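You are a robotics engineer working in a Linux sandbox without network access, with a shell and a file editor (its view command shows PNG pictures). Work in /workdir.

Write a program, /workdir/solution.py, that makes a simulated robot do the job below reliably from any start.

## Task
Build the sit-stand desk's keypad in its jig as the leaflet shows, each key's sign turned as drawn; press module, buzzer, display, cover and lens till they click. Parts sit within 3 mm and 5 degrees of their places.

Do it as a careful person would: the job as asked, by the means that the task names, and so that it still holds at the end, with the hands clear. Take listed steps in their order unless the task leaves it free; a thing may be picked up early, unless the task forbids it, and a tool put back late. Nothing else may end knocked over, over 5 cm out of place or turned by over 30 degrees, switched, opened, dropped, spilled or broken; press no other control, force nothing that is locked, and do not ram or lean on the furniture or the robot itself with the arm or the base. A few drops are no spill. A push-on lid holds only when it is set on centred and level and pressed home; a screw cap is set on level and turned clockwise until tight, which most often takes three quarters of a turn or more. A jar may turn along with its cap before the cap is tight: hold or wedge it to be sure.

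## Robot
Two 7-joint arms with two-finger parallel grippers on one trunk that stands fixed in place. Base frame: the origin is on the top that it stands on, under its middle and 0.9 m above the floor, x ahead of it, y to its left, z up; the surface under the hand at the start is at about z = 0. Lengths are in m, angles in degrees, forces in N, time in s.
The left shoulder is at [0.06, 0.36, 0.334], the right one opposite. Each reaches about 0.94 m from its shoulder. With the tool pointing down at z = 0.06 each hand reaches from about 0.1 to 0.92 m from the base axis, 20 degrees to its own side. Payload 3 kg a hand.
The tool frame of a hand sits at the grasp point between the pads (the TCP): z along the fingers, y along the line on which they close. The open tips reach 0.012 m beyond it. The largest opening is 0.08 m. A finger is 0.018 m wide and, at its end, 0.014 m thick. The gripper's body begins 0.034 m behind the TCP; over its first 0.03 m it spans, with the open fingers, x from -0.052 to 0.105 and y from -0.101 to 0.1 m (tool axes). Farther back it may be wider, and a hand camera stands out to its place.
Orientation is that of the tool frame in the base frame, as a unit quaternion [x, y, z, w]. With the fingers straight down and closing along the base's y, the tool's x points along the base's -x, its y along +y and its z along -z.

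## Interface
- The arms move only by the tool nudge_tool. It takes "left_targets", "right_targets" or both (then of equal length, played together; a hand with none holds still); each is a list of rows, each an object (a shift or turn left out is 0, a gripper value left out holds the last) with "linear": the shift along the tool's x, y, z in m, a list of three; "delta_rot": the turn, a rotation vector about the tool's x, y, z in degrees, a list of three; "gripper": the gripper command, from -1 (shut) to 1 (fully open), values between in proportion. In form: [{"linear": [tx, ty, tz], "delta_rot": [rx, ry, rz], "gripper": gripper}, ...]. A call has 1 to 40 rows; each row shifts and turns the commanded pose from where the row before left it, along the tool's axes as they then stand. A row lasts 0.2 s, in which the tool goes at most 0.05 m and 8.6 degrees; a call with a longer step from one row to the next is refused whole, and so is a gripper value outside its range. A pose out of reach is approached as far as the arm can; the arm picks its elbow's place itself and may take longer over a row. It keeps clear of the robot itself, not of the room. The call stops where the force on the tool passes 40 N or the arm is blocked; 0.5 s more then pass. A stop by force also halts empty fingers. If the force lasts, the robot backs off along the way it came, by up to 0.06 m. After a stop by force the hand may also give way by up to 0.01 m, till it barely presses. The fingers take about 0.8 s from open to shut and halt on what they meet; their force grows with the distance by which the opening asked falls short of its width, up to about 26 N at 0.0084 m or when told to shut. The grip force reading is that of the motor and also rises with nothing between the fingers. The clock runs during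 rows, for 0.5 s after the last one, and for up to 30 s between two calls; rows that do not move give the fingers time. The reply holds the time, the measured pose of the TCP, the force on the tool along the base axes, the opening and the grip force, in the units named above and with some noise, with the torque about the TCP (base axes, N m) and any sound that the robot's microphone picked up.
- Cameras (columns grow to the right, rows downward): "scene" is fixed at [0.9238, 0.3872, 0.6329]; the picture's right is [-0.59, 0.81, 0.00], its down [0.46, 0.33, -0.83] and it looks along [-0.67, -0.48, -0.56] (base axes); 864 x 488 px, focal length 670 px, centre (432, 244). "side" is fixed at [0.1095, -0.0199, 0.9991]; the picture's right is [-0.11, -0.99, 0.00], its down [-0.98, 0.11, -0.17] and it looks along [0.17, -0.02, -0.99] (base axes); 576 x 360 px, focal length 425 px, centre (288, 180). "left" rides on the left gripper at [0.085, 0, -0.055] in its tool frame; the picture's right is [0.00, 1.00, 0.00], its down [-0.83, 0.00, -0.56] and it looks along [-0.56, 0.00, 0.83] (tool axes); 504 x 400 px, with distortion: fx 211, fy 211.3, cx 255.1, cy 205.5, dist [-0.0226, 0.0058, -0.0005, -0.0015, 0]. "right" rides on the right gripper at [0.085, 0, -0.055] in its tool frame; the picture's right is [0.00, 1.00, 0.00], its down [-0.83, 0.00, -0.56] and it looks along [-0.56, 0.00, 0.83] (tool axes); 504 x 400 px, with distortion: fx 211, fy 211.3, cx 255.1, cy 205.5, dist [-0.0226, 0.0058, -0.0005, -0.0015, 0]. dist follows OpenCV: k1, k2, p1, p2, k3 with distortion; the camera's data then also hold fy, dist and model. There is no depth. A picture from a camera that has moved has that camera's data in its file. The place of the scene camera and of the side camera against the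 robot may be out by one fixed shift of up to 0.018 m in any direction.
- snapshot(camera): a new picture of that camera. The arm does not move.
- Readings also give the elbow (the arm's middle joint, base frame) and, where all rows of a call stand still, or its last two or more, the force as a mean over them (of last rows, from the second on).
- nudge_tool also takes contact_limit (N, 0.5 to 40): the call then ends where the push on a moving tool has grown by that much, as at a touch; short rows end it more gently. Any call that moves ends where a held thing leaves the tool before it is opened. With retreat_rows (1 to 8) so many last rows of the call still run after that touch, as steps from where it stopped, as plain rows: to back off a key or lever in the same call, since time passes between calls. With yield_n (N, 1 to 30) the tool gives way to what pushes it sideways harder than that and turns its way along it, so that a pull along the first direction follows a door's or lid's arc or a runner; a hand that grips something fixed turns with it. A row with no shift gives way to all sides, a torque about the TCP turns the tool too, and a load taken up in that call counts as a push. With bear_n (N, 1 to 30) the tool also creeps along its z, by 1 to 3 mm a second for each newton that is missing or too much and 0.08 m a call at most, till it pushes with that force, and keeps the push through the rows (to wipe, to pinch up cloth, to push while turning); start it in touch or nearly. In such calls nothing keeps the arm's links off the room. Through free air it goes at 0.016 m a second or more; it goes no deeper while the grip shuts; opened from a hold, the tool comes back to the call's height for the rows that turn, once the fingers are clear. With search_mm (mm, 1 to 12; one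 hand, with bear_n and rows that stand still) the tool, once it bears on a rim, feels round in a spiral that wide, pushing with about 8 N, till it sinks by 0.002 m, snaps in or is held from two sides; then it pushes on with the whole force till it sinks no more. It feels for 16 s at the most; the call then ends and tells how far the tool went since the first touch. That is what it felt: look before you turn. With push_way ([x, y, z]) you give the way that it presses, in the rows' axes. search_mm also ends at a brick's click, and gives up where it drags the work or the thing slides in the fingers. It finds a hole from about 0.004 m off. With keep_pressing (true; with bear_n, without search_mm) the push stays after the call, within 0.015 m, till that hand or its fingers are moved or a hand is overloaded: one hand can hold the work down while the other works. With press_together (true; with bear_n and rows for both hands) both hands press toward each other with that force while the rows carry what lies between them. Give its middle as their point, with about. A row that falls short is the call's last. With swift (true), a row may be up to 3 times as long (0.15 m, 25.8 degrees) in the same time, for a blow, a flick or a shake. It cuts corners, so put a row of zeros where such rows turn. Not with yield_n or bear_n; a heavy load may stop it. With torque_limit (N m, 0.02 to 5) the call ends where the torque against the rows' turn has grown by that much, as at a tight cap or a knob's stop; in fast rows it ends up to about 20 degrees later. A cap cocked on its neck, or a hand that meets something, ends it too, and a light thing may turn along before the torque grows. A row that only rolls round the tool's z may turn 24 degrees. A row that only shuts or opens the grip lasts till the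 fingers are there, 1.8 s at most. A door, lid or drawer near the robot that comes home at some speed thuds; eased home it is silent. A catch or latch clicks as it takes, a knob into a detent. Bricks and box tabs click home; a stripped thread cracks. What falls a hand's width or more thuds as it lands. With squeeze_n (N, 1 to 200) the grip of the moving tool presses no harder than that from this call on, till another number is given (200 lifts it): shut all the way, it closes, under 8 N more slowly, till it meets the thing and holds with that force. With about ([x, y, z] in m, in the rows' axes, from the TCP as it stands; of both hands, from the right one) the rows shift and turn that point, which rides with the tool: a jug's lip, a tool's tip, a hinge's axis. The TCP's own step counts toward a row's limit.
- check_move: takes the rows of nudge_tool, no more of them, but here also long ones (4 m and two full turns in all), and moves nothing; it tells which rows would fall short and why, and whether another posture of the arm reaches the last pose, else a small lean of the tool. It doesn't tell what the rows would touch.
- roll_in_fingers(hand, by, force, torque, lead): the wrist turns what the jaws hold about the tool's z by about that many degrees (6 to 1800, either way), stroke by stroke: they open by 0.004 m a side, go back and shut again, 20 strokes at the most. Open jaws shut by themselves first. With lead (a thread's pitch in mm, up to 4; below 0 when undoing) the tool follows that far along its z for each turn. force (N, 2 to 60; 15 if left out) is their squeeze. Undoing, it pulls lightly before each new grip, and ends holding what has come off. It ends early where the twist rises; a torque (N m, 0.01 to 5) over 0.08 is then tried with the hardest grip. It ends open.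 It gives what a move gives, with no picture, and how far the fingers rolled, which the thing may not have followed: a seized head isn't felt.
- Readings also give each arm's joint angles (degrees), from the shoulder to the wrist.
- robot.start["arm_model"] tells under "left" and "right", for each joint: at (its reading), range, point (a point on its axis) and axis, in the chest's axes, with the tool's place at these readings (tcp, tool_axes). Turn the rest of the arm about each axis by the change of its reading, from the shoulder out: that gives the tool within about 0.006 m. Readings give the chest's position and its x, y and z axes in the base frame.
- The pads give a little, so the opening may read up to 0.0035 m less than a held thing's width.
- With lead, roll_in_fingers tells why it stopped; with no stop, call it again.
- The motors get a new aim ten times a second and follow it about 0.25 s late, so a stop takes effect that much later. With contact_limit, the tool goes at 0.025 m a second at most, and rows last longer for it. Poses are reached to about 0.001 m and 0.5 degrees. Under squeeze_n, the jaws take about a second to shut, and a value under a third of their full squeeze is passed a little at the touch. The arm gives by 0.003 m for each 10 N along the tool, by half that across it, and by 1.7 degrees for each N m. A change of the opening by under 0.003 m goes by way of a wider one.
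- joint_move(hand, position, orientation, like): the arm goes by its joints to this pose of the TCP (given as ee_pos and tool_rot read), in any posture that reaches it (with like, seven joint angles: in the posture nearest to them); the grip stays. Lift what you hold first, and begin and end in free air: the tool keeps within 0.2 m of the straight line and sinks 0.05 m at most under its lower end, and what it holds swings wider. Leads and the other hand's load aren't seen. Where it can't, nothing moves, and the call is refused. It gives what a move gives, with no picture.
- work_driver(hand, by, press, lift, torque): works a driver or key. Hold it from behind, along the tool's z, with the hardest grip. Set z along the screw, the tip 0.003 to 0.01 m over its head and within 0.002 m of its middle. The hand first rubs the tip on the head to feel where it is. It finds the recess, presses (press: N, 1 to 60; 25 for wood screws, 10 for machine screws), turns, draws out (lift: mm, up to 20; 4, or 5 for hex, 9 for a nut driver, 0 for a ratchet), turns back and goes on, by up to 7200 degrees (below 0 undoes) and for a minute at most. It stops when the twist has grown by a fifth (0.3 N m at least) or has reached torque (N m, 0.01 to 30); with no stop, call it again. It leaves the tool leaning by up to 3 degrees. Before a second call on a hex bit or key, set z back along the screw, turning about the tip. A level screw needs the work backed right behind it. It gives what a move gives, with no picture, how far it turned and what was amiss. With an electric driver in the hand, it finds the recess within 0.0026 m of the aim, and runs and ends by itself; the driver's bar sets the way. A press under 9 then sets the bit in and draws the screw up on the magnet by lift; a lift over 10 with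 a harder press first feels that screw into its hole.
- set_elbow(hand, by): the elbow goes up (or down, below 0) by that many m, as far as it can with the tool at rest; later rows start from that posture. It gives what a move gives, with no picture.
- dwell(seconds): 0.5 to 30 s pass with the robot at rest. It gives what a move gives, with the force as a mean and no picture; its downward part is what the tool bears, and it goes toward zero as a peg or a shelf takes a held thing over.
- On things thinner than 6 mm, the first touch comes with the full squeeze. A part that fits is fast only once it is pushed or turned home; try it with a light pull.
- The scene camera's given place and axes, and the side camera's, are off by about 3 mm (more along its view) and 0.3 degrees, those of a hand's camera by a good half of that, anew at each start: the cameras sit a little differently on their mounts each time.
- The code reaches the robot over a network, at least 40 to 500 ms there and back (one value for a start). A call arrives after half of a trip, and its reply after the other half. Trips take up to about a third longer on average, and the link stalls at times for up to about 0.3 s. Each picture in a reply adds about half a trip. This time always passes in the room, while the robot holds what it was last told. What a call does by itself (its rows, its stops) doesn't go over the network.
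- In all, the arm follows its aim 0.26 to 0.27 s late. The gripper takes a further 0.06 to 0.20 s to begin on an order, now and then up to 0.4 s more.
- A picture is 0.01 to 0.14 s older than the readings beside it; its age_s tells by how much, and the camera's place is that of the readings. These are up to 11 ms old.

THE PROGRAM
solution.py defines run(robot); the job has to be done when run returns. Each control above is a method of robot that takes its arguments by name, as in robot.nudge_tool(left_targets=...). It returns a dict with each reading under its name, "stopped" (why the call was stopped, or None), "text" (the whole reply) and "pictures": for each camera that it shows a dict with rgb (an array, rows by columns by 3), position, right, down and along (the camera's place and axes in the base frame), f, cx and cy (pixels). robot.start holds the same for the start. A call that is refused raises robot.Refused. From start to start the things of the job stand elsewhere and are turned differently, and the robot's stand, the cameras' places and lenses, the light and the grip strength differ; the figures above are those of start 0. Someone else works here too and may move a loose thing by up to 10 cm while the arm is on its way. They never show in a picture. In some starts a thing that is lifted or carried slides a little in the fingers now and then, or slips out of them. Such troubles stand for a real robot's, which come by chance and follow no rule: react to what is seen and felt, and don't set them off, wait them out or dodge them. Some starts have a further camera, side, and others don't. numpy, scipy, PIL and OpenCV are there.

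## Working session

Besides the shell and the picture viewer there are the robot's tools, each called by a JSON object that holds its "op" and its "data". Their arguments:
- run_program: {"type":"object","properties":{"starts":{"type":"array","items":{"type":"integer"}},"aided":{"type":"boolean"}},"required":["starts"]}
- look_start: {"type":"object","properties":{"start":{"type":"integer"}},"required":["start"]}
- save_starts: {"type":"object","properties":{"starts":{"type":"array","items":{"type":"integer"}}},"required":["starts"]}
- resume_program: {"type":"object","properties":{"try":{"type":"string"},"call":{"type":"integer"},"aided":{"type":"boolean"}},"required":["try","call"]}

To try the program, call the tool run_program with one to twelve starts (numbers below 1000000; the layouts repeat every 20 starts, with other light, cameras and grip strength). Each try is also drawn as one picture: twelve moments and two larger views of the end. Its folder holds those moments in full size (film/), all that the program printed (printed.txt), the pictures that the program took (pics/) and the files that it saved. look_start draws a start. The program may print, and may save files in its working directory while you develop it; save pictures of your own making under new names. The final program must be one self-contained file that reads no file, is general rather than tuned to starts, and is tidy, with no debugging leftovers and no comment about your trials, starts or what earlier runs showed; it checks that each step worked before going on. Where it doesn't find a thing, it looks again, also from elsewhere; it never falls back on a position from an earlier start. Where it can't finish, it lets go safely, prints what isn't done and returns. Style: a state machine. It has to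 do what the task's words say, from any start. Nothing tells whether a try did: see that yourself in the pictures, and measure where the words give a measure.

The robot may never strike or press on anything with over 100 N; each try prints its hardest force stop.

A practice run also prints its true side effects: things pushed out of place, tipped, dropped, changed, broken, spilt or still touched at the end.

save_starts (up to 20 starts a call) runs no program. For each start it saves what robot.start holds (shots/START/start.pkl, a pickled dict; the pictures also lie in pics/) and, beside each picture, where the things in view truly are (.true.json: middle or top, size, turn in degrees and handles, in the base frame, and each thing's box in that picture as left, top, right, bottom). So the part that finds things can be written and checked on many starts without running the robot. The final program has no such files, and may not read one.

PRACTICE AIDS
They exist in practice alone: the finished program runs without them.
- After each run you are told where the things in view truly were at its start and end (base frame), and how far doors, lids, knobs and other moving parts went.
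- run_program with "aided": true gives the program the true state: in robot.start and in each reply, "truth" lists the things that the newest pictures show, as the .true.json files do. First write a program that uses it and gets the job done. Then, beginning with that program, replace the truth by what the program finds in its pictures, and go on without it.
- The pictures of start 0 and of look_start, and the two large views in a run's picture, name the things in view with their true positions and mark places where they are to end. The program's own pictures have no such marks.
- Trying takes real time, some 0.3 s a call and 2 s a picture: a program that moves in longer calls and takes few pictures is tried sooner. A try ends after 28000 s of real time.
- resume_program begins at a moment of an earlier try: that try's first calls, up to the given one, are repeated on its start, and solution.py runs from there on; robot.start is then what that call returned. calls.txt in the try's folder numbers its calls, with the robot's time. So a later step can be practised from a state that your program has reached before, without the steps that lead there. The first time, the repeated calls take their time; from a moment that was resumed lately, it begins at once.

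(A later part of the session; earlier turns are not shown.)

```bash
cd /workdir; ls; wc -l src/*.py dev/*; cat src/a_geometry.py src/b_shapes.py
```

```text
__pycache__
dev
pics
runs
shots
solution.py
src
start0
v
    127 src/a_geometry.py
    235 src/b_shapes.py
    214 src/c_vision.py
    186 src/d_search.py
    186 src/e_bench.py
    150 src/f_arm.py
    196 src/g_plan.py
    453 src/h_job.py
     43 dev/P1.pkl
     55 dev/P2.pkl
      0 dev/__pycache__
      3 dev/build.sh
      2 dev/cal4.pkl
      7 dev/calls.py
      4 dev/common.py
     20 dev/data.py
     31 dev/e1.py
    104 dev/e2.py
    112 dev/e3.py
     85 dev/e4.py
     68 dev/e5.py
     39 dev/explib.py
     93 dev/fit0.py
     25 dev/geo.py
     27 dev/lib.py
     20 dev/m1.py
     20 dev/m2.py
     42 dev/m3.py
     18 dev/m4.py
     31 dev/m5.py
     21 dev/m6.py
      2 dev/mk.sh
     14 dev/mont.py
     32 dev/recorder.py
     14 dev/replay.py
     27 dev/t1.py
     14 dev/t10.py
     15 dev/t11.py
     16 dev/t2.py
     10 dev/t3.py
     27 dev/t4.py
     21 dev/t5.py
     11 dev/t6.py
     16 dev/t7.py
     26 dev/t8.py
     18 dev/t9.py
     58 dev/trace.py
   2938 total
import itertools
from collections import Counter
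from dataclasses import dataclass, field
from enum import Enum, auto
from functools import cache, cached_property

import cv2
import numpy as np
from scipy.spatial.transform import Rotation

MM = 0.001
X, Y, Z = np.eye(3)


# ---------------------------------------------------------------- geometry

def unit(v):
    return v / (np.linalg.norm(v, axis=-1, keepdims=True) + 1e-12)


def turn(axis, degrees=1.0):
    """Rotation matrix about an axis; with one argument, from a rotation vector in degrees."""
    return Rotation.from_rotvec(np.asarray(axis, float) * degrees, degrees=True).as_matrix()


def turn_of(rotation):
    return Rotation.from_matrix(rotation).as_rotvec(degrees=True)


def wrap(degrees, period=360.0):
    return (degrees + period / 2) % period - period / 2


def angle_between(a, b):
    return float(np.degrees(np.arccos(np.clip(unit(a) @ unit(b), -1, 1))))


def swing(a, b):
    """Rotation vector (degrees) of the shortest turn from direction a to direction b."""
    return unit(np.cross(a, b)) * angle_between(a, b)


def make_pose(position=(0, 0, 0), rotation=None):
    pose = np.eye(4)
    pose[:3, 3] = position
    if rotation is not None:
        pose[:3, :3] = rotation
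    return pose


def flat_pose(position, yaw):
    return make_pose(position, turn(Z, yaw))


def inverse(pose):
    return make_pose(-pose[:3, :3].T @ pose[:3, 3], pose[:3, :3].T)


def apply(pose, points):
    return np.asarray(points) @ pose[:3, :3].T + pose[:3, 3]


def shifted(pose, shift):
    return make_pose(pose[:3, 3] + shift, pose[:3, :3])


def yaw_of(pose):
    return float(np.degrees(np.arctan2(pose[1, 0] - pose[0, 1], pose[0, 0] + pose[1, 1])))


def tilt_of(pose):
    return angle_between(pose[:3, 2], Z)


def gap_between(a, b):
    """Distance and angle between two poses."""
    return (float(np.linalg.norm(a[:3, 3] - b[:3, 3])),
            float(np.linalg.norm(turn_of(a[:3, :3].T @ b[:3, :3]))))


@dataclass
class Block:
    """A solid box, or a cylinder along its z."""
    pose: np.ndarray
    half: np.ndarray
    round: bool = False

    @staticmethod
    def of(x, y, z, round=False):
        """From three (low, high) ranges in mm."""
        ranges = np.sort(np.array([x, y, z], float)) * MM
        return Block(make_pose(ranges.mean(1)), np.ptp(ranges, axis=1) / 2, round)

    def at(self, pose, grow=0.0):
        return Block(pose @ self.pose, self.half + grow, self.round)

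    def distance(self, points):
        """Distance from the surface, below zero inside."""
        local = np.abs(apply(inverse(self.pose), points))
        beyond = local - self.half
        if self.round:
            beyond = np.c_[np.hypot(local[:, 0], local[:, 1]) - self.half[0], beyond[:, 2]]
        return np.linalg.norm(np.maximum(beyond, 0), axis=1) + np.minimum(beyond.max(1), 0)

    def hides(self, points, eye):
        """Which of the points the block hides from the eye."""
        to_local = inverse(self.pose)
        start = apply(to_local, points)
        way = apply(to_local, eye) - start + 1e-12
        a, b = (-self.half - start) / way, (self.half - start) / way
        enter, leave = np.minimum(a, b).max(1), np.maximum(a, b).min(1)
        if self.round:
            length = (way[:, :2] ** 2).sum(1)
            nearest = -(start[:, :2] * way[:, :2]).sum(1) / length
            miss = ((start[:, :2] + nearest[:, None] * way[:, :2]) ** 2).sum(1)
            chord = np.sqrt(np.maximum(self.half[0] ** 2 - miss, 0) / length)
            enter, leave = np.maximum(enter, nearest - chord), np.minimum(leave, nearest + chord)
        return np.maximum(enter, 0) < np.minimum(leave, 1)

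    def skin(self, spacing):
        """Points spread over the surface."""
        ticks = [np.linspace(-1, 1, 2 * int(np.ceil(h / spacing)) + 1) for h in self.half]
        grid = np.stack(np.meshgrid(*ticks), -1).reshape(-1, 3)
        grid = grid[(np.abs(grid) > 1 - 1e-9).any(1)]
        if self.round:
            grid[:, :2] = unit(grid[:, :2]) * np.abs(grid[:, :2]).max(1, keepdims=True)
        return apply(self.pose, grid * self.half)


# ---------------------------------------------------------------- the parts and the leaflet's steps

class Shape:
    """A rigid thing as a camera sees it: points along its edges, and the solids that hide them.

    Measures are given in mm. An edge point shows when either of its two normals faces the camera.
    """

    def __init__(self, spacing):
        self.spacing = spacing
        self.edges = np.zeros((0, 4, 3))
        self.blocks = []

    def add(self, points, tangents, first, second):
        rows = np.stack(np.broadcast_arrays(np.asarray(points) * MM, tangents, first, second), 1)
        self.edges = np.concatenate([self.edges, rows])
        return self

    def line(self, a, b, first=Z, second=Z):
        a, b = np.array(a, float), np.array(b, float)
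        count = max(1, int(np.linalg.norm(b - a) / self.spacing))
        along = (np.arange(count)[:, None] + 1) / (count + 1)
        return self.add(a + (b - a) * along, unit(b - a), first, second)

    def polygon(self, corners, z):
        for a, b in zip(corners, corners[1:] + corners[:1]):
            self.line((*a, z), (*b, z))
        return self

    def rect(self, x, y, length, width, z, face=Z, wall=0):
        """A level rectangle. It shows with its face, or with its wall (1 outer, -1 inner)."""
        centre, half = np.array([x, y, z], float), np.array([length, width, 0]) / 2
        for out, along in ((X, Y), (Y, X), (-X, Y), (-Y, X)):
            middle = centre + out * half
            self.line(middle - along * half, middle + along * half, face, wall * out)
        return self

    def circle(self, x, y, radius, z, face=Z, wall=0):
        angles = np.linspace(0, 2 * np.pi, max(10, int(6.3 * radius / self.spacing)), endpoint=False)
        out = np.c_[np.cos(angles), np.sin(angles), 0 * angles]
        return self.add([x, y, z] + radius * out, np.cross(Z, out), face, wall * out)

    def solid(self, length, width, low, high, round=False, at=(0, 0)):
        self.blocks.append(Block.of((at[0] - length / 2, at[0] + length / 2),
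                                    (at[1] - width / 2, at[1] + width / 2), (low, high), round))
        return self

    def box(self, length, width, low, high, foot=True):
        self.rect(0, 0, length, width, high, Z, 1).solid(length, width, low, high)
        if foot:
            self.rect(0, 0, length, width, low, -Z, 1)
        if high - low > 3:
            for i, j in itertools.product((-1, 1), repeat=2):
                corner = (i * length / 2, j * width / 2)
                self.line((*corner, low), (*corner, high), i * X, j * Y)
        return self

    def drum(self, radius, low, high, foot=True):
        self.circle(0, 0, radius, high, Z, 1).solid(2 * radius, 2 * radius, low, high, round=True)
        return self.circle(0, 0, radius, low, -Z, 1) if foot else self

    @cached_property
    def skin(self):
        return np.concatenate([block.skin(max(2 * MM, block.half.max() / 8)) for block in self.blocks])

    @cached_property
    def centre(self):
        return (self.skin.min(0) + self.skin.max(0)) / 2

    @cached_property
    def size(self):
        return np.ptp(self.skin, axis=0)

    def blocks_at(self, pose, grow=0.0):
        return [block.at(pose, grow) for block in self.blocks]

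    def turned(self, pose, rotation):
        """The pose after a turn about the shape's centre, given in the shape's own axes."""
        return pose @ make_pose(self.centre - rotation @ self.centre, rotation)

    def resting(self, place, rotation, level):
        """The pose in which the shape rests on a level, with its centre over a place."""
        position = np.r_[place[:2], 0] - rotation @ self.centre
        position[2] = level - (self.skin @ rotation[2]).min()
        return make_pose(position, rotation)

    def seen_from(self, eye):
        """The edge points that show from an eye in the shape's own frame, and their tangents."""
        to_eye = unit(eye - self.edges[:, 0])
        facing = np.einsum('nij,nj->ni', self.edges[:, 2:], to_eye).max(1) > 0.15
        points, tangents = self.edges[facing, 0], self.edges[facing, 1]
        for block in self.blocks:
            way, radius = eye - block.pose[:3, 3], block.half[0]
            if block.round and block.half[2] > 2 * MM and np.hypot(*way[:2]) > 0.4 * np.linalg.norm(way):
                angles = np.arctan2(way[1], way[0]) + np.array([-1, 1]) * np.arccos(radius / np.hypot(*way[:2]))
                sides = [[radius * np.cos(a), radius * np.sin(a), z * block.half[2]]
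                         for a in angles for z in np.linspace(-0.7, 0.7, 5)]
                points = np.r_[points, apply(block.pose, sides)]
                tangents = np.r_[tangents, np.tile(Z, (len(sides), 1))]
        shown = np.ones(len(points), bool)
        for block in self.blocks:
            shown &= ~block.at(np.eye(4), -0.3 * MM).hides(points, eye)
        return points[shown], tangents[shown]


# Places on the keypad in mm: x runs from the display's end to the keys' end, y to the rear.
KEYS_X = (-22, 12, 46, 80)
PINS = ((-5, 18.5), (63, -18.5))
DISPLAY_AT, MODULE_AT, BUZZER_AT, FRAME_AT = (-68, 10.4), (-89, -14.4), (-57, -14.4), (29, 0)
NEITHER = np.zeros(3)


def jig_shape():
    """The wooden jig with the keypad's shell in it; its origin is level with the wood's top."""
    shape = Shape(5).solid(227.2, 75.2, -7, 0).rect(0, 0, 211.2, 59.2, 0)
    shape.rect(0, 0, 227.2, 75.2, 0, NEITHER, -1).rect(0, 0, 227.2, 75.2, 0, NEITHER, 1)
    for pin in PINS:
        shape.solid(4, 4, 0, 8, round=True, at=pin)
    return shape


def board_shape():
    shape = Shape(2.5).solid(202, 50, 0, 1.6).rect(0, 0, 201.6, 49.8, 1.6, NEITHER, -1)
    for x in KEYS_X:
        shape.circle(x, 0, 10.56, 3.7, NEITHER, -1).circle(x, 0, 8.44, 3.7, NEITHER, 1).circle(x, 0, 6.1, 1.9)
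    shape.circle(*BUZZER_AT, 8.0, 3.7, NEITHER, -1).circle(*BUZZER_AT, 6.3, 3.7, NEITHER, 1)
    for x, y in PINS:
        shape.circle(x, y, 2.6, 1.6)
    return shape


def frame_shape():
    shape = Shape(3).box(134.8, 46, 0, 10.5)
    for z, face in ((10.5, Z), (0, -Z)):
        for x in KEYS_X:
            shape.rect(x - FRAME_AT[0], 0, 26.75, 26.75, z, face)
        for x, y in PINS:
            shape.circle(x - FRAME_AT[0], y, 2.5, z, face)
    return shape


def cover_shape():
    shape = Shape(3).box(209.7, 58, 0, 13.7).rect(*DISPLAY_AT, 43.8, 22.2, 13.7)
    for x in KEYS_X:
        shape.rect(x, 0, 23.7, 23.7, 13.7)
    return shape


def key_shape(sign, head=None):
    shape = Shape(1.6).box(21.6, 21.6, 4.1, 15.6, foot=False).box(26.1, 26.1, 0, 4.1)
    shape.rect(0, 0, 18, 18, 0, -Z).polygon(sign, 15.6)
    return shape.circle(*head, 15.6) if head else shape


@dataclass(eq=False)
class Kind:
    """A kind of part. The fingers hold it by the first solid of its shape."""
    name: str
    shape: Shape
    colour: tuple           # logarithms of red / green, blue / green and brightness, against the table
    tips: float = 0         # mm from the part's bottom up to the fingertips
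    period: int = 360       # degrees after which it is the same again; 0 if it is round

    @property
    def body(self):
        return self.shape.blocks[0]

    @property
    def small(self):
        return self.shape.size[0] < 0.06


GREY = (-0.09, 0.14)
MAT_COLOUR = (-0.31, 0.38, -0.5)
JIG = Kind('jig', jig_shape(), (*GREY, -0.95))
BOARD = Kind('circuit board', board_shape(), (-0.65, -0.38, -0.75), tips=-1)
MODULE = Kind('radio module', Shape(1.2).box(17.8, 11.8, 0, 8.4).rect(0, 0, 11.9, 9, 9.5).solid(12, 9, 8, 9.5),
              (-0.5, 0.7, -0.6), tips=3.5, period=180)
BUZZER = Kind('buzzer', Shape(1.0).drum(5.7, 0, 9.4).circle(0, 0, 1.2, 9.4), (-0.03, 0.04, -1.3),
              tips=3.5, period=0)
DISPLAY = Kind('display', Shape(2).box(45.8, 23.9, 0, 10).rect(0, 0, 43.5, 21.6, 10), (-0.04, 0.02, -1.0),
               tips=3.5, period=180)
DOME = Kind('key dome', Shape(1.0).drum(7.9, 0, 7.2).drum(5.4, 7.2, 9.6, foot=False), (0.31, -0.28, -0.1),
            tips=3, period=0)
FRAME = Kind('key frame', frame_shape(), (-0.03, 0.03, 0.15), tips=3.5, period=180)
ARROW = Kind('arrow key', key_shape([(0, 6.6), (7.2, -5.6), (-7.2, -5.6)]), (*GREY, -0.55), tips=8)
SIT = Kind('sit key', key_shape([(-3.6, 2.7), (-0.9, 2.7), (-0.9, -1.7), (4.6, -1.9), (4.8, -8.7), (2.1, -8.7),
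                                 (2.1, -4.5), (-3.4, -4.3)], (-2, 6, 2.6)), (-0.6, 0.72, -0.7), tips=8)
STAND = Kind('stand key', key_shape([(-2.9, 3.9), (2.9, 3.9), (2.8, -9.3), (-2.8, -9.3)], (0, 6.9, 2.55)),
             (-0.88, -0.47, -0.8), tips=8)
COVER = Kind('cover', cover_shape(), (*GREY, -0.85), tips=5)
LENS = Kind('lens', Shape(2).box(49.6, 27, 4, 5.7).solid(43, 21, 0, 4), (0.74, -0.04, -1.3), tips=3.7, period=180)


@dataclass(eq=False)
class Step:
    """One part's place on the keypad, in mm from the middle of the board's underside."""
    kind: Kind
    at: tuple
    seat: float             # height of the part's bottom when it is home
    entry: float            # how far above that it first meets its guides
    guide: Kind             # the part that it is lined up with
    yaw: float = 0
    clicks: bool = False
    floor: float = 0        # height, over the seat, of what lies under the fingertips

    @property
    def pose(self):
        return flat_pose(np.array([*self.at, self.seat]) * MM, self.yaw)


STEPS = [
    Step(BOARD, (0, 0), 0, 12, JIG, floor=1.3),
    Step(MODULE, MODULE_AT, 1.6, 3, BOARD, clicks=True),
    Step(BUZZER, BUZZER_AT, 1.6, 3, BOARD, clicks=True),
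    Step(DISPLAY, DISPLAY_AT, 1.6, 3, BOARD, clicks=True),
    *[Step(DOME, (x, 0), 1.6, 3, BOARD) for x in KEYS_X],
    Step(FRAME, FRAME_AT, 1.6, 11, BOARD),
    Step(ARROW, (KEYS_X[0], 0), 6.1, 6, FRAME),
    Step(ARROW, (KEYS_X[1], 0), 6.1, 6, FRAME, yaw=180),
    Step(SIT, (KEYS_X[2], 0), 6.1, 6, FRAME),
    Step(STAND, (KEYS_X[3], 0), 6.1, 6, FRAME),
    Step(COVER, (0, 0), 1.2, 10, FRAME, clicks=True),
    Step(LENS, DISPLAY_AT, 10.9, 4, COVER, clicks=True, floor=4),
]

# Heights as the arms read them.
TABLE_TOP, MAT_TOP, JIG_TOP, BOARD_SEAT = 0.5 * MM, 9.0 * MM, 16.0 * MM, 15.2 * MM

# The board and the lens are laid out on two risers each.
RISER = 8 * MM
RISERS = {kind: [Block.of((x - 4, x + 4), (-half, half), (-8, 0)) for x in (-apart, apart)]
          for kind, apart, half in ((BOARD, 57, 30), (LENS, 12, 17))}wc: dev/__pycache__: Is a directory
```

```bash
cd /workdir; cat src/f_arm.py src/g_plan.py
```

```text
# ---------------------------------------------------------------- arms

DOWN = np.diag([-1.0, 1.0, -1.0])
GIVE = 0.3 * MM         # of the arm, along the tool, for each newton


class Trouble(Exception):
    """A step did not go as planned; the job takes it up again."""


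def tool_pose(position, yaw, pitch=0.0):
    """The tool pointing down; a pitch above zero lifts the camera's side."""
    return make_pose(position, turn(Z, yaw) @ turn(Y, pitch) @ DOWN)


def looking_at(point, yaw, pitch, distance):
    """The tool pose from which the hand's camera looks straight at a point."""
    tool = tool_pose(NEITHER, yaw, pitch)
    return shifted(tool, point - apply(tool @ CAMERA, distance * Z))


def backed_off(tool, distance):
    return shifted(tool, -distance * tool[:3, 2])


class Arm:
    """One arm: keeps track of its commanded pose and turns poses into rows."""

    def __init__(self, robot, side):
        self.robot, self.side = robot, side
        self.sign = 1 if side == 'left' else -1
        start = robot.start
        self.shoulder = np.array(start['chest position']) + start['arm_model'][side]['point'][0]
        self.rest = tool_pose((0.3, 0.62 * self.sign, 0.2), 0)
        self.mount = Mount()
        self.clicks = 0
        self.read(start)
        self.aim, self.width = self.pose, self.opening

    def read(self, reply):
        self.stopped = reply.get('stopped') or ''
        self.pose = make_pose(reply[self.side + '_ee_pos'],
                              Rotation.from_quat(reply[self.side + '_tool_rot']).as_matrix())
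        self.opening = reply[self.side + '_opening']
        self.force = np.array(reply[self.side + '_force'])
        self.clicks += sum(str(reply.get('heard')).count(sound) for sound in ('snap', 'click'))

    @property
    def resting(self):
        return gap_between(self.pose, self.rest)[0] < 0.03

    def wrist(self, pose):
        """A pose as yaw, lean and twist; the yaw is counted the way that the wrist can get there."""
        lean = swing(-Z, pose[:3, 2])
        yaw = yaw_of(make_pose(rotation=turn(-lean) @ pose[:3, :3] @ DOWN))
        reach = pose[:3, 3] - self.shoulder
        middle = np.degrees(np.arctan2(reach[1], reach[0])) - 45 * self.sign
        return middle + wrap(yaw - middle), lean, abs(wrap(yaw - middle))

    def effort(self, pose):
        """How awkward a pose is for the arm; beyond 10 it is not worth trying."""
        reach = apply(pose, -0.2 * Z)[:2] - self.shoulder[:2]
        to_mast = MAST[1].pose[:2, 3] - self.shoulder[:2]
        along = np.clip(to_mast @ reach / (reach @ reach), 0, 1)
        if np.linalg.norm(along * reach - to_mast) < 0.1:
            return np.inf
        return (self.wrist(pose)[2] / 150) ** 4 + ((np.linalg.norm(reach) - 0.44) / 0.3) ** 2

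    def course(self, start, goal):
        """Points from start to goal: a straight line, bent where it comes near the arm's own base."""
        points = np.linspace(start, goal, 41) - self.shoulder
        radii = np.hypot(points[:, 0], points[:, 1])
        points[:, :2] *= np.maximum(1, min(0.33, radii[0], radii[-1]) / radii)[:, None]
        return points + self.shoulder

    def path(self, start, goals, step, turn_step=7.5):
        poses = []
        for goal in goals:
            (yaw0, lean0, _), (yaw1, lean1, _) = self.wrist(start), self.wrist(goal)
            distance, angle = gap_between(start, goal)
            if angle < 30 and distance < 0.1:
                yaw1 = yaw0 + wrap(yaw1 - yaw0)
            course = self.course(start[:3, 3], goal[:3, 3])
            length = 40 * np.linalg.norm(np.diff(course, axis=0), axis=1).max()
            sweep = abs(yaw1 - yaw0) + np.linalg.norm(lean1 - lean0)
            count = max(1, int(np.ceil(max(length / step, sweep / turn_step) - 1e-6)))
            for t in np.arange(1, count + 1) / count:
                rotation = turn(lean0 + t * (lean1 - lean0)) @ turn(Z, yaw0 + t * (yaw1 - yaw0)) @ DOWN
                poses.append(make_pose([np.interp(40 * t, np.arange(41), c) for c in course.T], rotation))
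            start = goal
        return poses

    @staticmethod
    def rows(start, poses):
        steps = [inverse(a) @ b for a, b in zip([start] + poses, poses)]
        return [{'linear': s[:3, 3].tolist(), 'delta_rot': turn_of(s[:3, :3]).tolist()} for s in steps]

    def send(self, rows, end, **options):
        """Runs rows that should end at a pose. Tells whether they did."""
        reply = self.robot.nudge_tool(**{self.side + '_targets': rows}, **options)
        self.read(reply)
        distance, angle = gap_between(self.pose, end)
        self.aim = end if not self.stopped and distance < 3 * MM and angle < 1 else self.pose
        return not self.stopped and distance < 12 * MM and angle < 4

    def move(self, *goals, step=0.04, **options):
        poses = self.path(self.aim, goals, step)
        for first in range(0, len(poses), 40):
            piece = poses[first:first + 40]
            if not self.send(self.rows(self.aim, piece), piece[-1], **options):
                return False
        return True

    def can_reach(self, *goals):
        rows = self.rows(self.aim, self.path(self.aim, goals, 0.1, 45))
        try:
            reply = self.robot.check_move(**{self.side + '_targets': rows})
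        except self.robot.Refused:
            return False
        return 'short' not in reply['text']

    def settle(self, goal):
        """Brings the measured pose onto a goal close by."""
        for _ in range(5):
            miss = goal[:3, 3] - self.pose[:3, 3]
            twist = turn_of(goal[:3, :3] @ self.pose[:3, :3].T)
            if np.linalg.norm(miss[:2]) < 0.35 * MM and abs(miss[2]) < 0.5 * MM and np.linalg.norm(twist) < 0.4:
                break
            self.move(make_pose(self.aim[:3, 3] + 0.6 * miss, turn(0.6 * twist) @ self.aim[:3, :3]))

    def feel(self, shift, limit=3, step=2 * MM):
        """Shifts the tool slowly. Tells whether it got there without a touch."""
        return self.move(shifted(self.aim, shift), step=step, contact_limit=limit)

    def bear(self, force, **options):
        """Pushes along the fingers with a force, then eases off where the tool has got to."""
        self.send([{}] * 8, self.aim, bear_n=force, **options)
        if not self.stopped:
            push = max(0.0, -self.force @ self.pose[:3, 2])
            self.send([{'linear': [0, 0, -GIVE * push]}], self.pose)

    def set_width(self, width):
        self.width = float(np.clip(width, 0, FULL_OPENING))
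        self.send([{'gripper': 2 * self.width / FULL_OPENING - 1}, {}, {}], self.aim)

    def look(self):
        picture = self.robot.snapshot(camera=self.side)['pictures'][self.side]
        return View(picture, self.pose, self.width, self.mount)


# ---------------------------------------------------------------- planning grasps and routes

HOVER = 35 * MM                 # how far from a grasp the hand stops to look
CARRY_HEIGHT = 46 * MM          # of the lowest point of hand and load
PITCHES = np.arange(-26, 51, 2)
WIDEST = 0.066


@dataclass(eq=False)
class Plan:
    arm: Arm
    thing: Thing
    grasp: np.ndarray
    opening: float                      # of the fingers as they come down
    cost: float
    seat: np.ndarray = None             # the thing's pose on the keypad; None if it is only to be laid down better
    seating: np.ndarray = None          # the tool's pose as it puts the thing in


def upright_grasp(kind, yaw):
    """The tool's pose in the frame of a part that it holds from above."""
    return tool_pose((0, 0, kind.tips * MM + TIP), yaw)


def grip_of(thing, tool):
    """The thing's pose in the tool frame once the pads have squared it."""
    grip = inverse(tool) @ thing.pose
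    axes = grip[:3, :3].T
    if thing.kind.body.round and abs(axes[2, 1]) < 0.7:
        axis = Y - axes[2] * axes[2, 1]
    else:
        axis = max([*axes, *-axes], key=lambda axis: axis[1])
    rotation, centre = turn(swing(axis, Y)), apply(grip, thing.kind.shape.centre)
    return make_pose(centre * [1, 0, 1] - rotation @ centre, rotation) @ grip


def width_in(kind, grip, inset=0.0):
    """How wide a thing is between the pads, or between the pads less a rim."""
    points = apply(grip, kind.shape.skin)
    between = (np.abs(points[:, 0]) < 9 * MM - inset) & (points[:, 2] < TIP - inset)
    return 2 * np.abs(points[between, 1]).max(initial=0)


def best_pitch(grip):
    """The pitch at which the hand lays a held thing down most nearly upright, and the tilt that remains."""
    ups = np.sin(np.radians(PITCHES)) * grip[0, 2] - np.cos(np.radians(PITCHES)) * grip[2, 2]
    tilts = np.degrees(np.arccos(np.clip(ups, -1, 1)))
    best = (tilts + 0.2 * np.abs(PITCHES)).argmin()
    return PITCHES[best], tilts[best]


def inward(pose):
    """The pose moved to the open middle of the work place."""
    return make_pose((0.37, np.clip(pose[1, 3], -0.2, 0.2), pose[2, 3]), pose[:3, :3])


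def closing_lines(thing):
    """The directions along which the fingers can close on a thing, each with a cost."""
    axes = thing.pose[:3, :3].T
    if not thing.kind.body.round:
        exact = [axis for axis, size in zip(axes, thing.kind.shape.size) if size < WIDEST]
    elif abs(axes[2, 2]) > 0.8:
        exact = [turn(axes[2], angle) @ axes[0] for angle in range(0, 180, 15)]
    else:
        exact = [unit(np.cross(Z, axes[2])), axes[2]]
    lines = []
    for line in exact:
        level = unit(line * [1, 1, 0])
        if abs(line[2]) < 0.55:
            lines += [(line, 0.0)] + [(level, 1.0)] * int(abs(line[2]) > 0.1)
            if not thing.kind.body.round or abs(axes[2, 2]) <= 0.8:
                lines += [(turn(Z, skew) @ level, 4.0) for skew in (-18, 18)]
    return lines


class Planner:
    """Finds grasps, places and routes that touch nothing."""

    def __init__(self, bench, arms):
        self.bench, self.arms = bench, arms

    def fits(self, tool, opening, obstacles, held=None, grip=None, margin=0.4 * MM):
        return is_clear(apply(tool, hand_points(opening, held, grip)), obstacles, margin)

    def opening_for(self, thing, grasp, obstacles):
        """How far to open the fingers for a grasp; None if there is no room for it."""
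        width = width_in(thing.kind, inverse(grasp) @ thing.pose)
        for spare in (14 * MM, 7 * MM):
            opening = width + spare
            if opening <= FULL_OPENING and self.fits(grasp, opening, obstacles + thing.blocks()):
                return opening if self.fits(backed_off(grasp, HOVER), opening, obstacles) else None
        return None

    def detour(self, arm, grasp):
        """The cost of getting to a grasp from where the arm is."""
        distance, angle = gap_between(arm.pose, backed_off(grasp, HOVER))
        if distance < 0.012 and angle < 12:
            return -1.5 + angle / 20
        return 0.5 * distance + angle / 500 + 0.4 * arm.resting

    def seatings(self, step):
        """The yaws, in the part's frame, at which the hand has room to put it in, with the tool's pose."""
        kind, found = step.kind, {}
        for yaw in (0, 90, 180, 270):
            tool = self.bench.place_of(step) @ upright_grasp(kind, yaw)
            width = width_in(kind, inverse(upright_grasp(kind, yaw)))
            lifted = shifted(tool, Z * MM * max(0, step.floor + 1 - kind.tips))
            if width < WIDEST and self.fits(lifted, width + 6 * MM, self.bench.obstacles()):
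                found[yaw] = tool
        return found

    def direct_plans(self, step, things):
        """Plans in which the hand takes a part and puts it straight in, the best first."""
        kind, seatings, plans = step.kind, self.seatings(step), []
        for thing in [thing for thing in things if tilt_of(thing.pose) < 35]:
            obstacles = self.bench.obstacles(but=thing)
            for yaw in range(0, 360, 90 if kind.period else 15):
                yaws = [other for other in seatings if not kind.period or (other - yaw) % kind.period == 0]
                for lift in (0, 0.8, 1.6) if yaws else ():
                    grasp = backed_off(thing.pose @ upright_grasp(kind, yaw), lift * MM)
                    opening = self.opening_for(thing, grasp, obstacles)
                    if opening:
                        cost = lift + 0.5 * (opening < width_in(kind, inverse(grasp) @ thing.pose) + 10 * MM)
                        plans += [Plan(arm, thing, grasp, opening,
                                       cost + arm.effort(grasp) + self.detour(arm, grasp)
                                       + arm.effort(seatings[other]) + 0.5 * (other % 180 != 0),
                                       step.pose @ flat_pose(NEITHER, other - yaw), seatings[other])
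                                  for arm in self.arms for other in yaws]
                        break
        return sorted((plan for plan in plans if plan.cost < 10), key=lambda plan: plan.cost)

    def shifting_plans(self, things):
        """Plans in which the hand takes a thing any way it can, to lay it down free and more upright."""
        options = []
        for thing in things:
            small, length = thing.kind.small, thing.kind.shape.size[0]
            for (line, cost), sign, pitch, share in itertools.product(
                    closing_lines(thing), (1, -1), (0, -26, -18, -10, 10, 20, 30, 40, 50) if small else (0,),
                    (0,) if small else (0, -0.15, 0.15, -0.3, 0.3)):
                across = sign * line
                along = turn(across, pitch) @ unit(across * across[2] - Z)
                tool = make_pose(apply(thing.pose, thing.kind.body.pose[:3, 3] + share * length * X),
                                 np.c_[np.cross(across, along), across, along])
                laying, tilt = best_pitch(grip_of(thing, tool))
                cost += max(0, tilt - 15) / 5 + (abs(pitch) + abs(laying)) / 60 + 6 * abs(share)
                options += [(cost + arm.effort(tool) + self.detour(arm, backed_off(tool, 9 * MM)), arm, thing, tool)
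                            for arm in self.arms if arm.effort(tool) < 6]
        for cost, arm, thing, tool in sorted(options, key=lambda option: option[0]):
            obstacles = self.bench.obstacles(but=thing)
            for depth in (6, 8.5, 10, 11.2, 12.2):
                grasp = backed_off(tool, depth * MM)
                grip = grip_of(thing, grasp)
                if width_in(thing.kind, grip, 1 * MM) > width_in(thing.kind, grip) - 1 * MM > 0:
                    opening = self.opening_for(thing, grasp, obstacles)
                    if opening:
                        yield Plan(arm, thing, grasp, opening, cost)
                        break

    def layings(self, arm, held, grip, opening):
        """Tool poses that lay a held thing down on a free spot of the mat, the best first."""
        bench, shape = self.bench, held.kind.shape
        spots = np.array([[x, y, MAT_TOP + 4 * MM] for x in np.arange(0.28, 0.45, 0.015)
                          for y in np.arange(-0.24, 0.25, 0.02)])
        room = np.min([block.distance(spots) for block in bench.solids() + bench.risers + [bench.leaflet]]
                      + [-bench.mat.distance(spots - Z) + 0.02], axis=0)
        worth = np.minimum(room, 0.06) - 0.1 * np.abs(spots[:, 1] - 0.05 * arm.sign) - 0.1 * np.abs(spots[:, 0] - 0.36)
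        pitch, obstacles = best_pitch(grip)[0], bench.obstacles()
        things = obstacles[2:]
        for spot in spots[np.argsort(-worth)[:60]]:
            poses = []
            for yaw in range(0, 360, 45 if held.kind.small else 90):
                tool = tool_pose(NEITHER, yaw, pitch)
                tool = shifted(tool, spot - apply(tool @ grip, shape.centre))
                lowest = apply(tool, hand_points(opening, held, grip))[:, 2].min()
                poses.append(shifted(tool, Z * (MAT_TOP - lowest)))
            for tool in sorted(poses, key=arm.effort)[:4]:
                corners = apply(tool @ grip, shape.skin)
                if (bench.mat.distance(corners - Z).max() < -3 * MM
                        and self.fits(tool, opening + 0.01, things, held, grip, margin=4 * MM)):
                    yield tool

    def routes(self, arm, goal, opening, held=None, grip=None):
        """Lists of poses by which the hand gets to a goal, the lowest and shortest first."""
        points, obstacles = hand_points(opening, held, grip), self.bench.obstacles()

        def raised(pose, height):
            return shifted(pose, Z * max(0, height - apply(pose, points)[:, 2].min()))

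        for height in CARRY_HEIGHT + np.array([0, 0.03, 0.09]):
            first, last = raised(arm.aim, height), raised(goal, height)
            for by_way in ([], [inward(first)], [inward(last)], [inward(first), inward(last)]):
                if all(is_clear(apply(pose, points), obstacles, 4 * MM)
                       for pose in arm.path(first, [*by_way, last], 0.025, 12)[:-1]):
                    yield [first, *by_way, last, goal]
```

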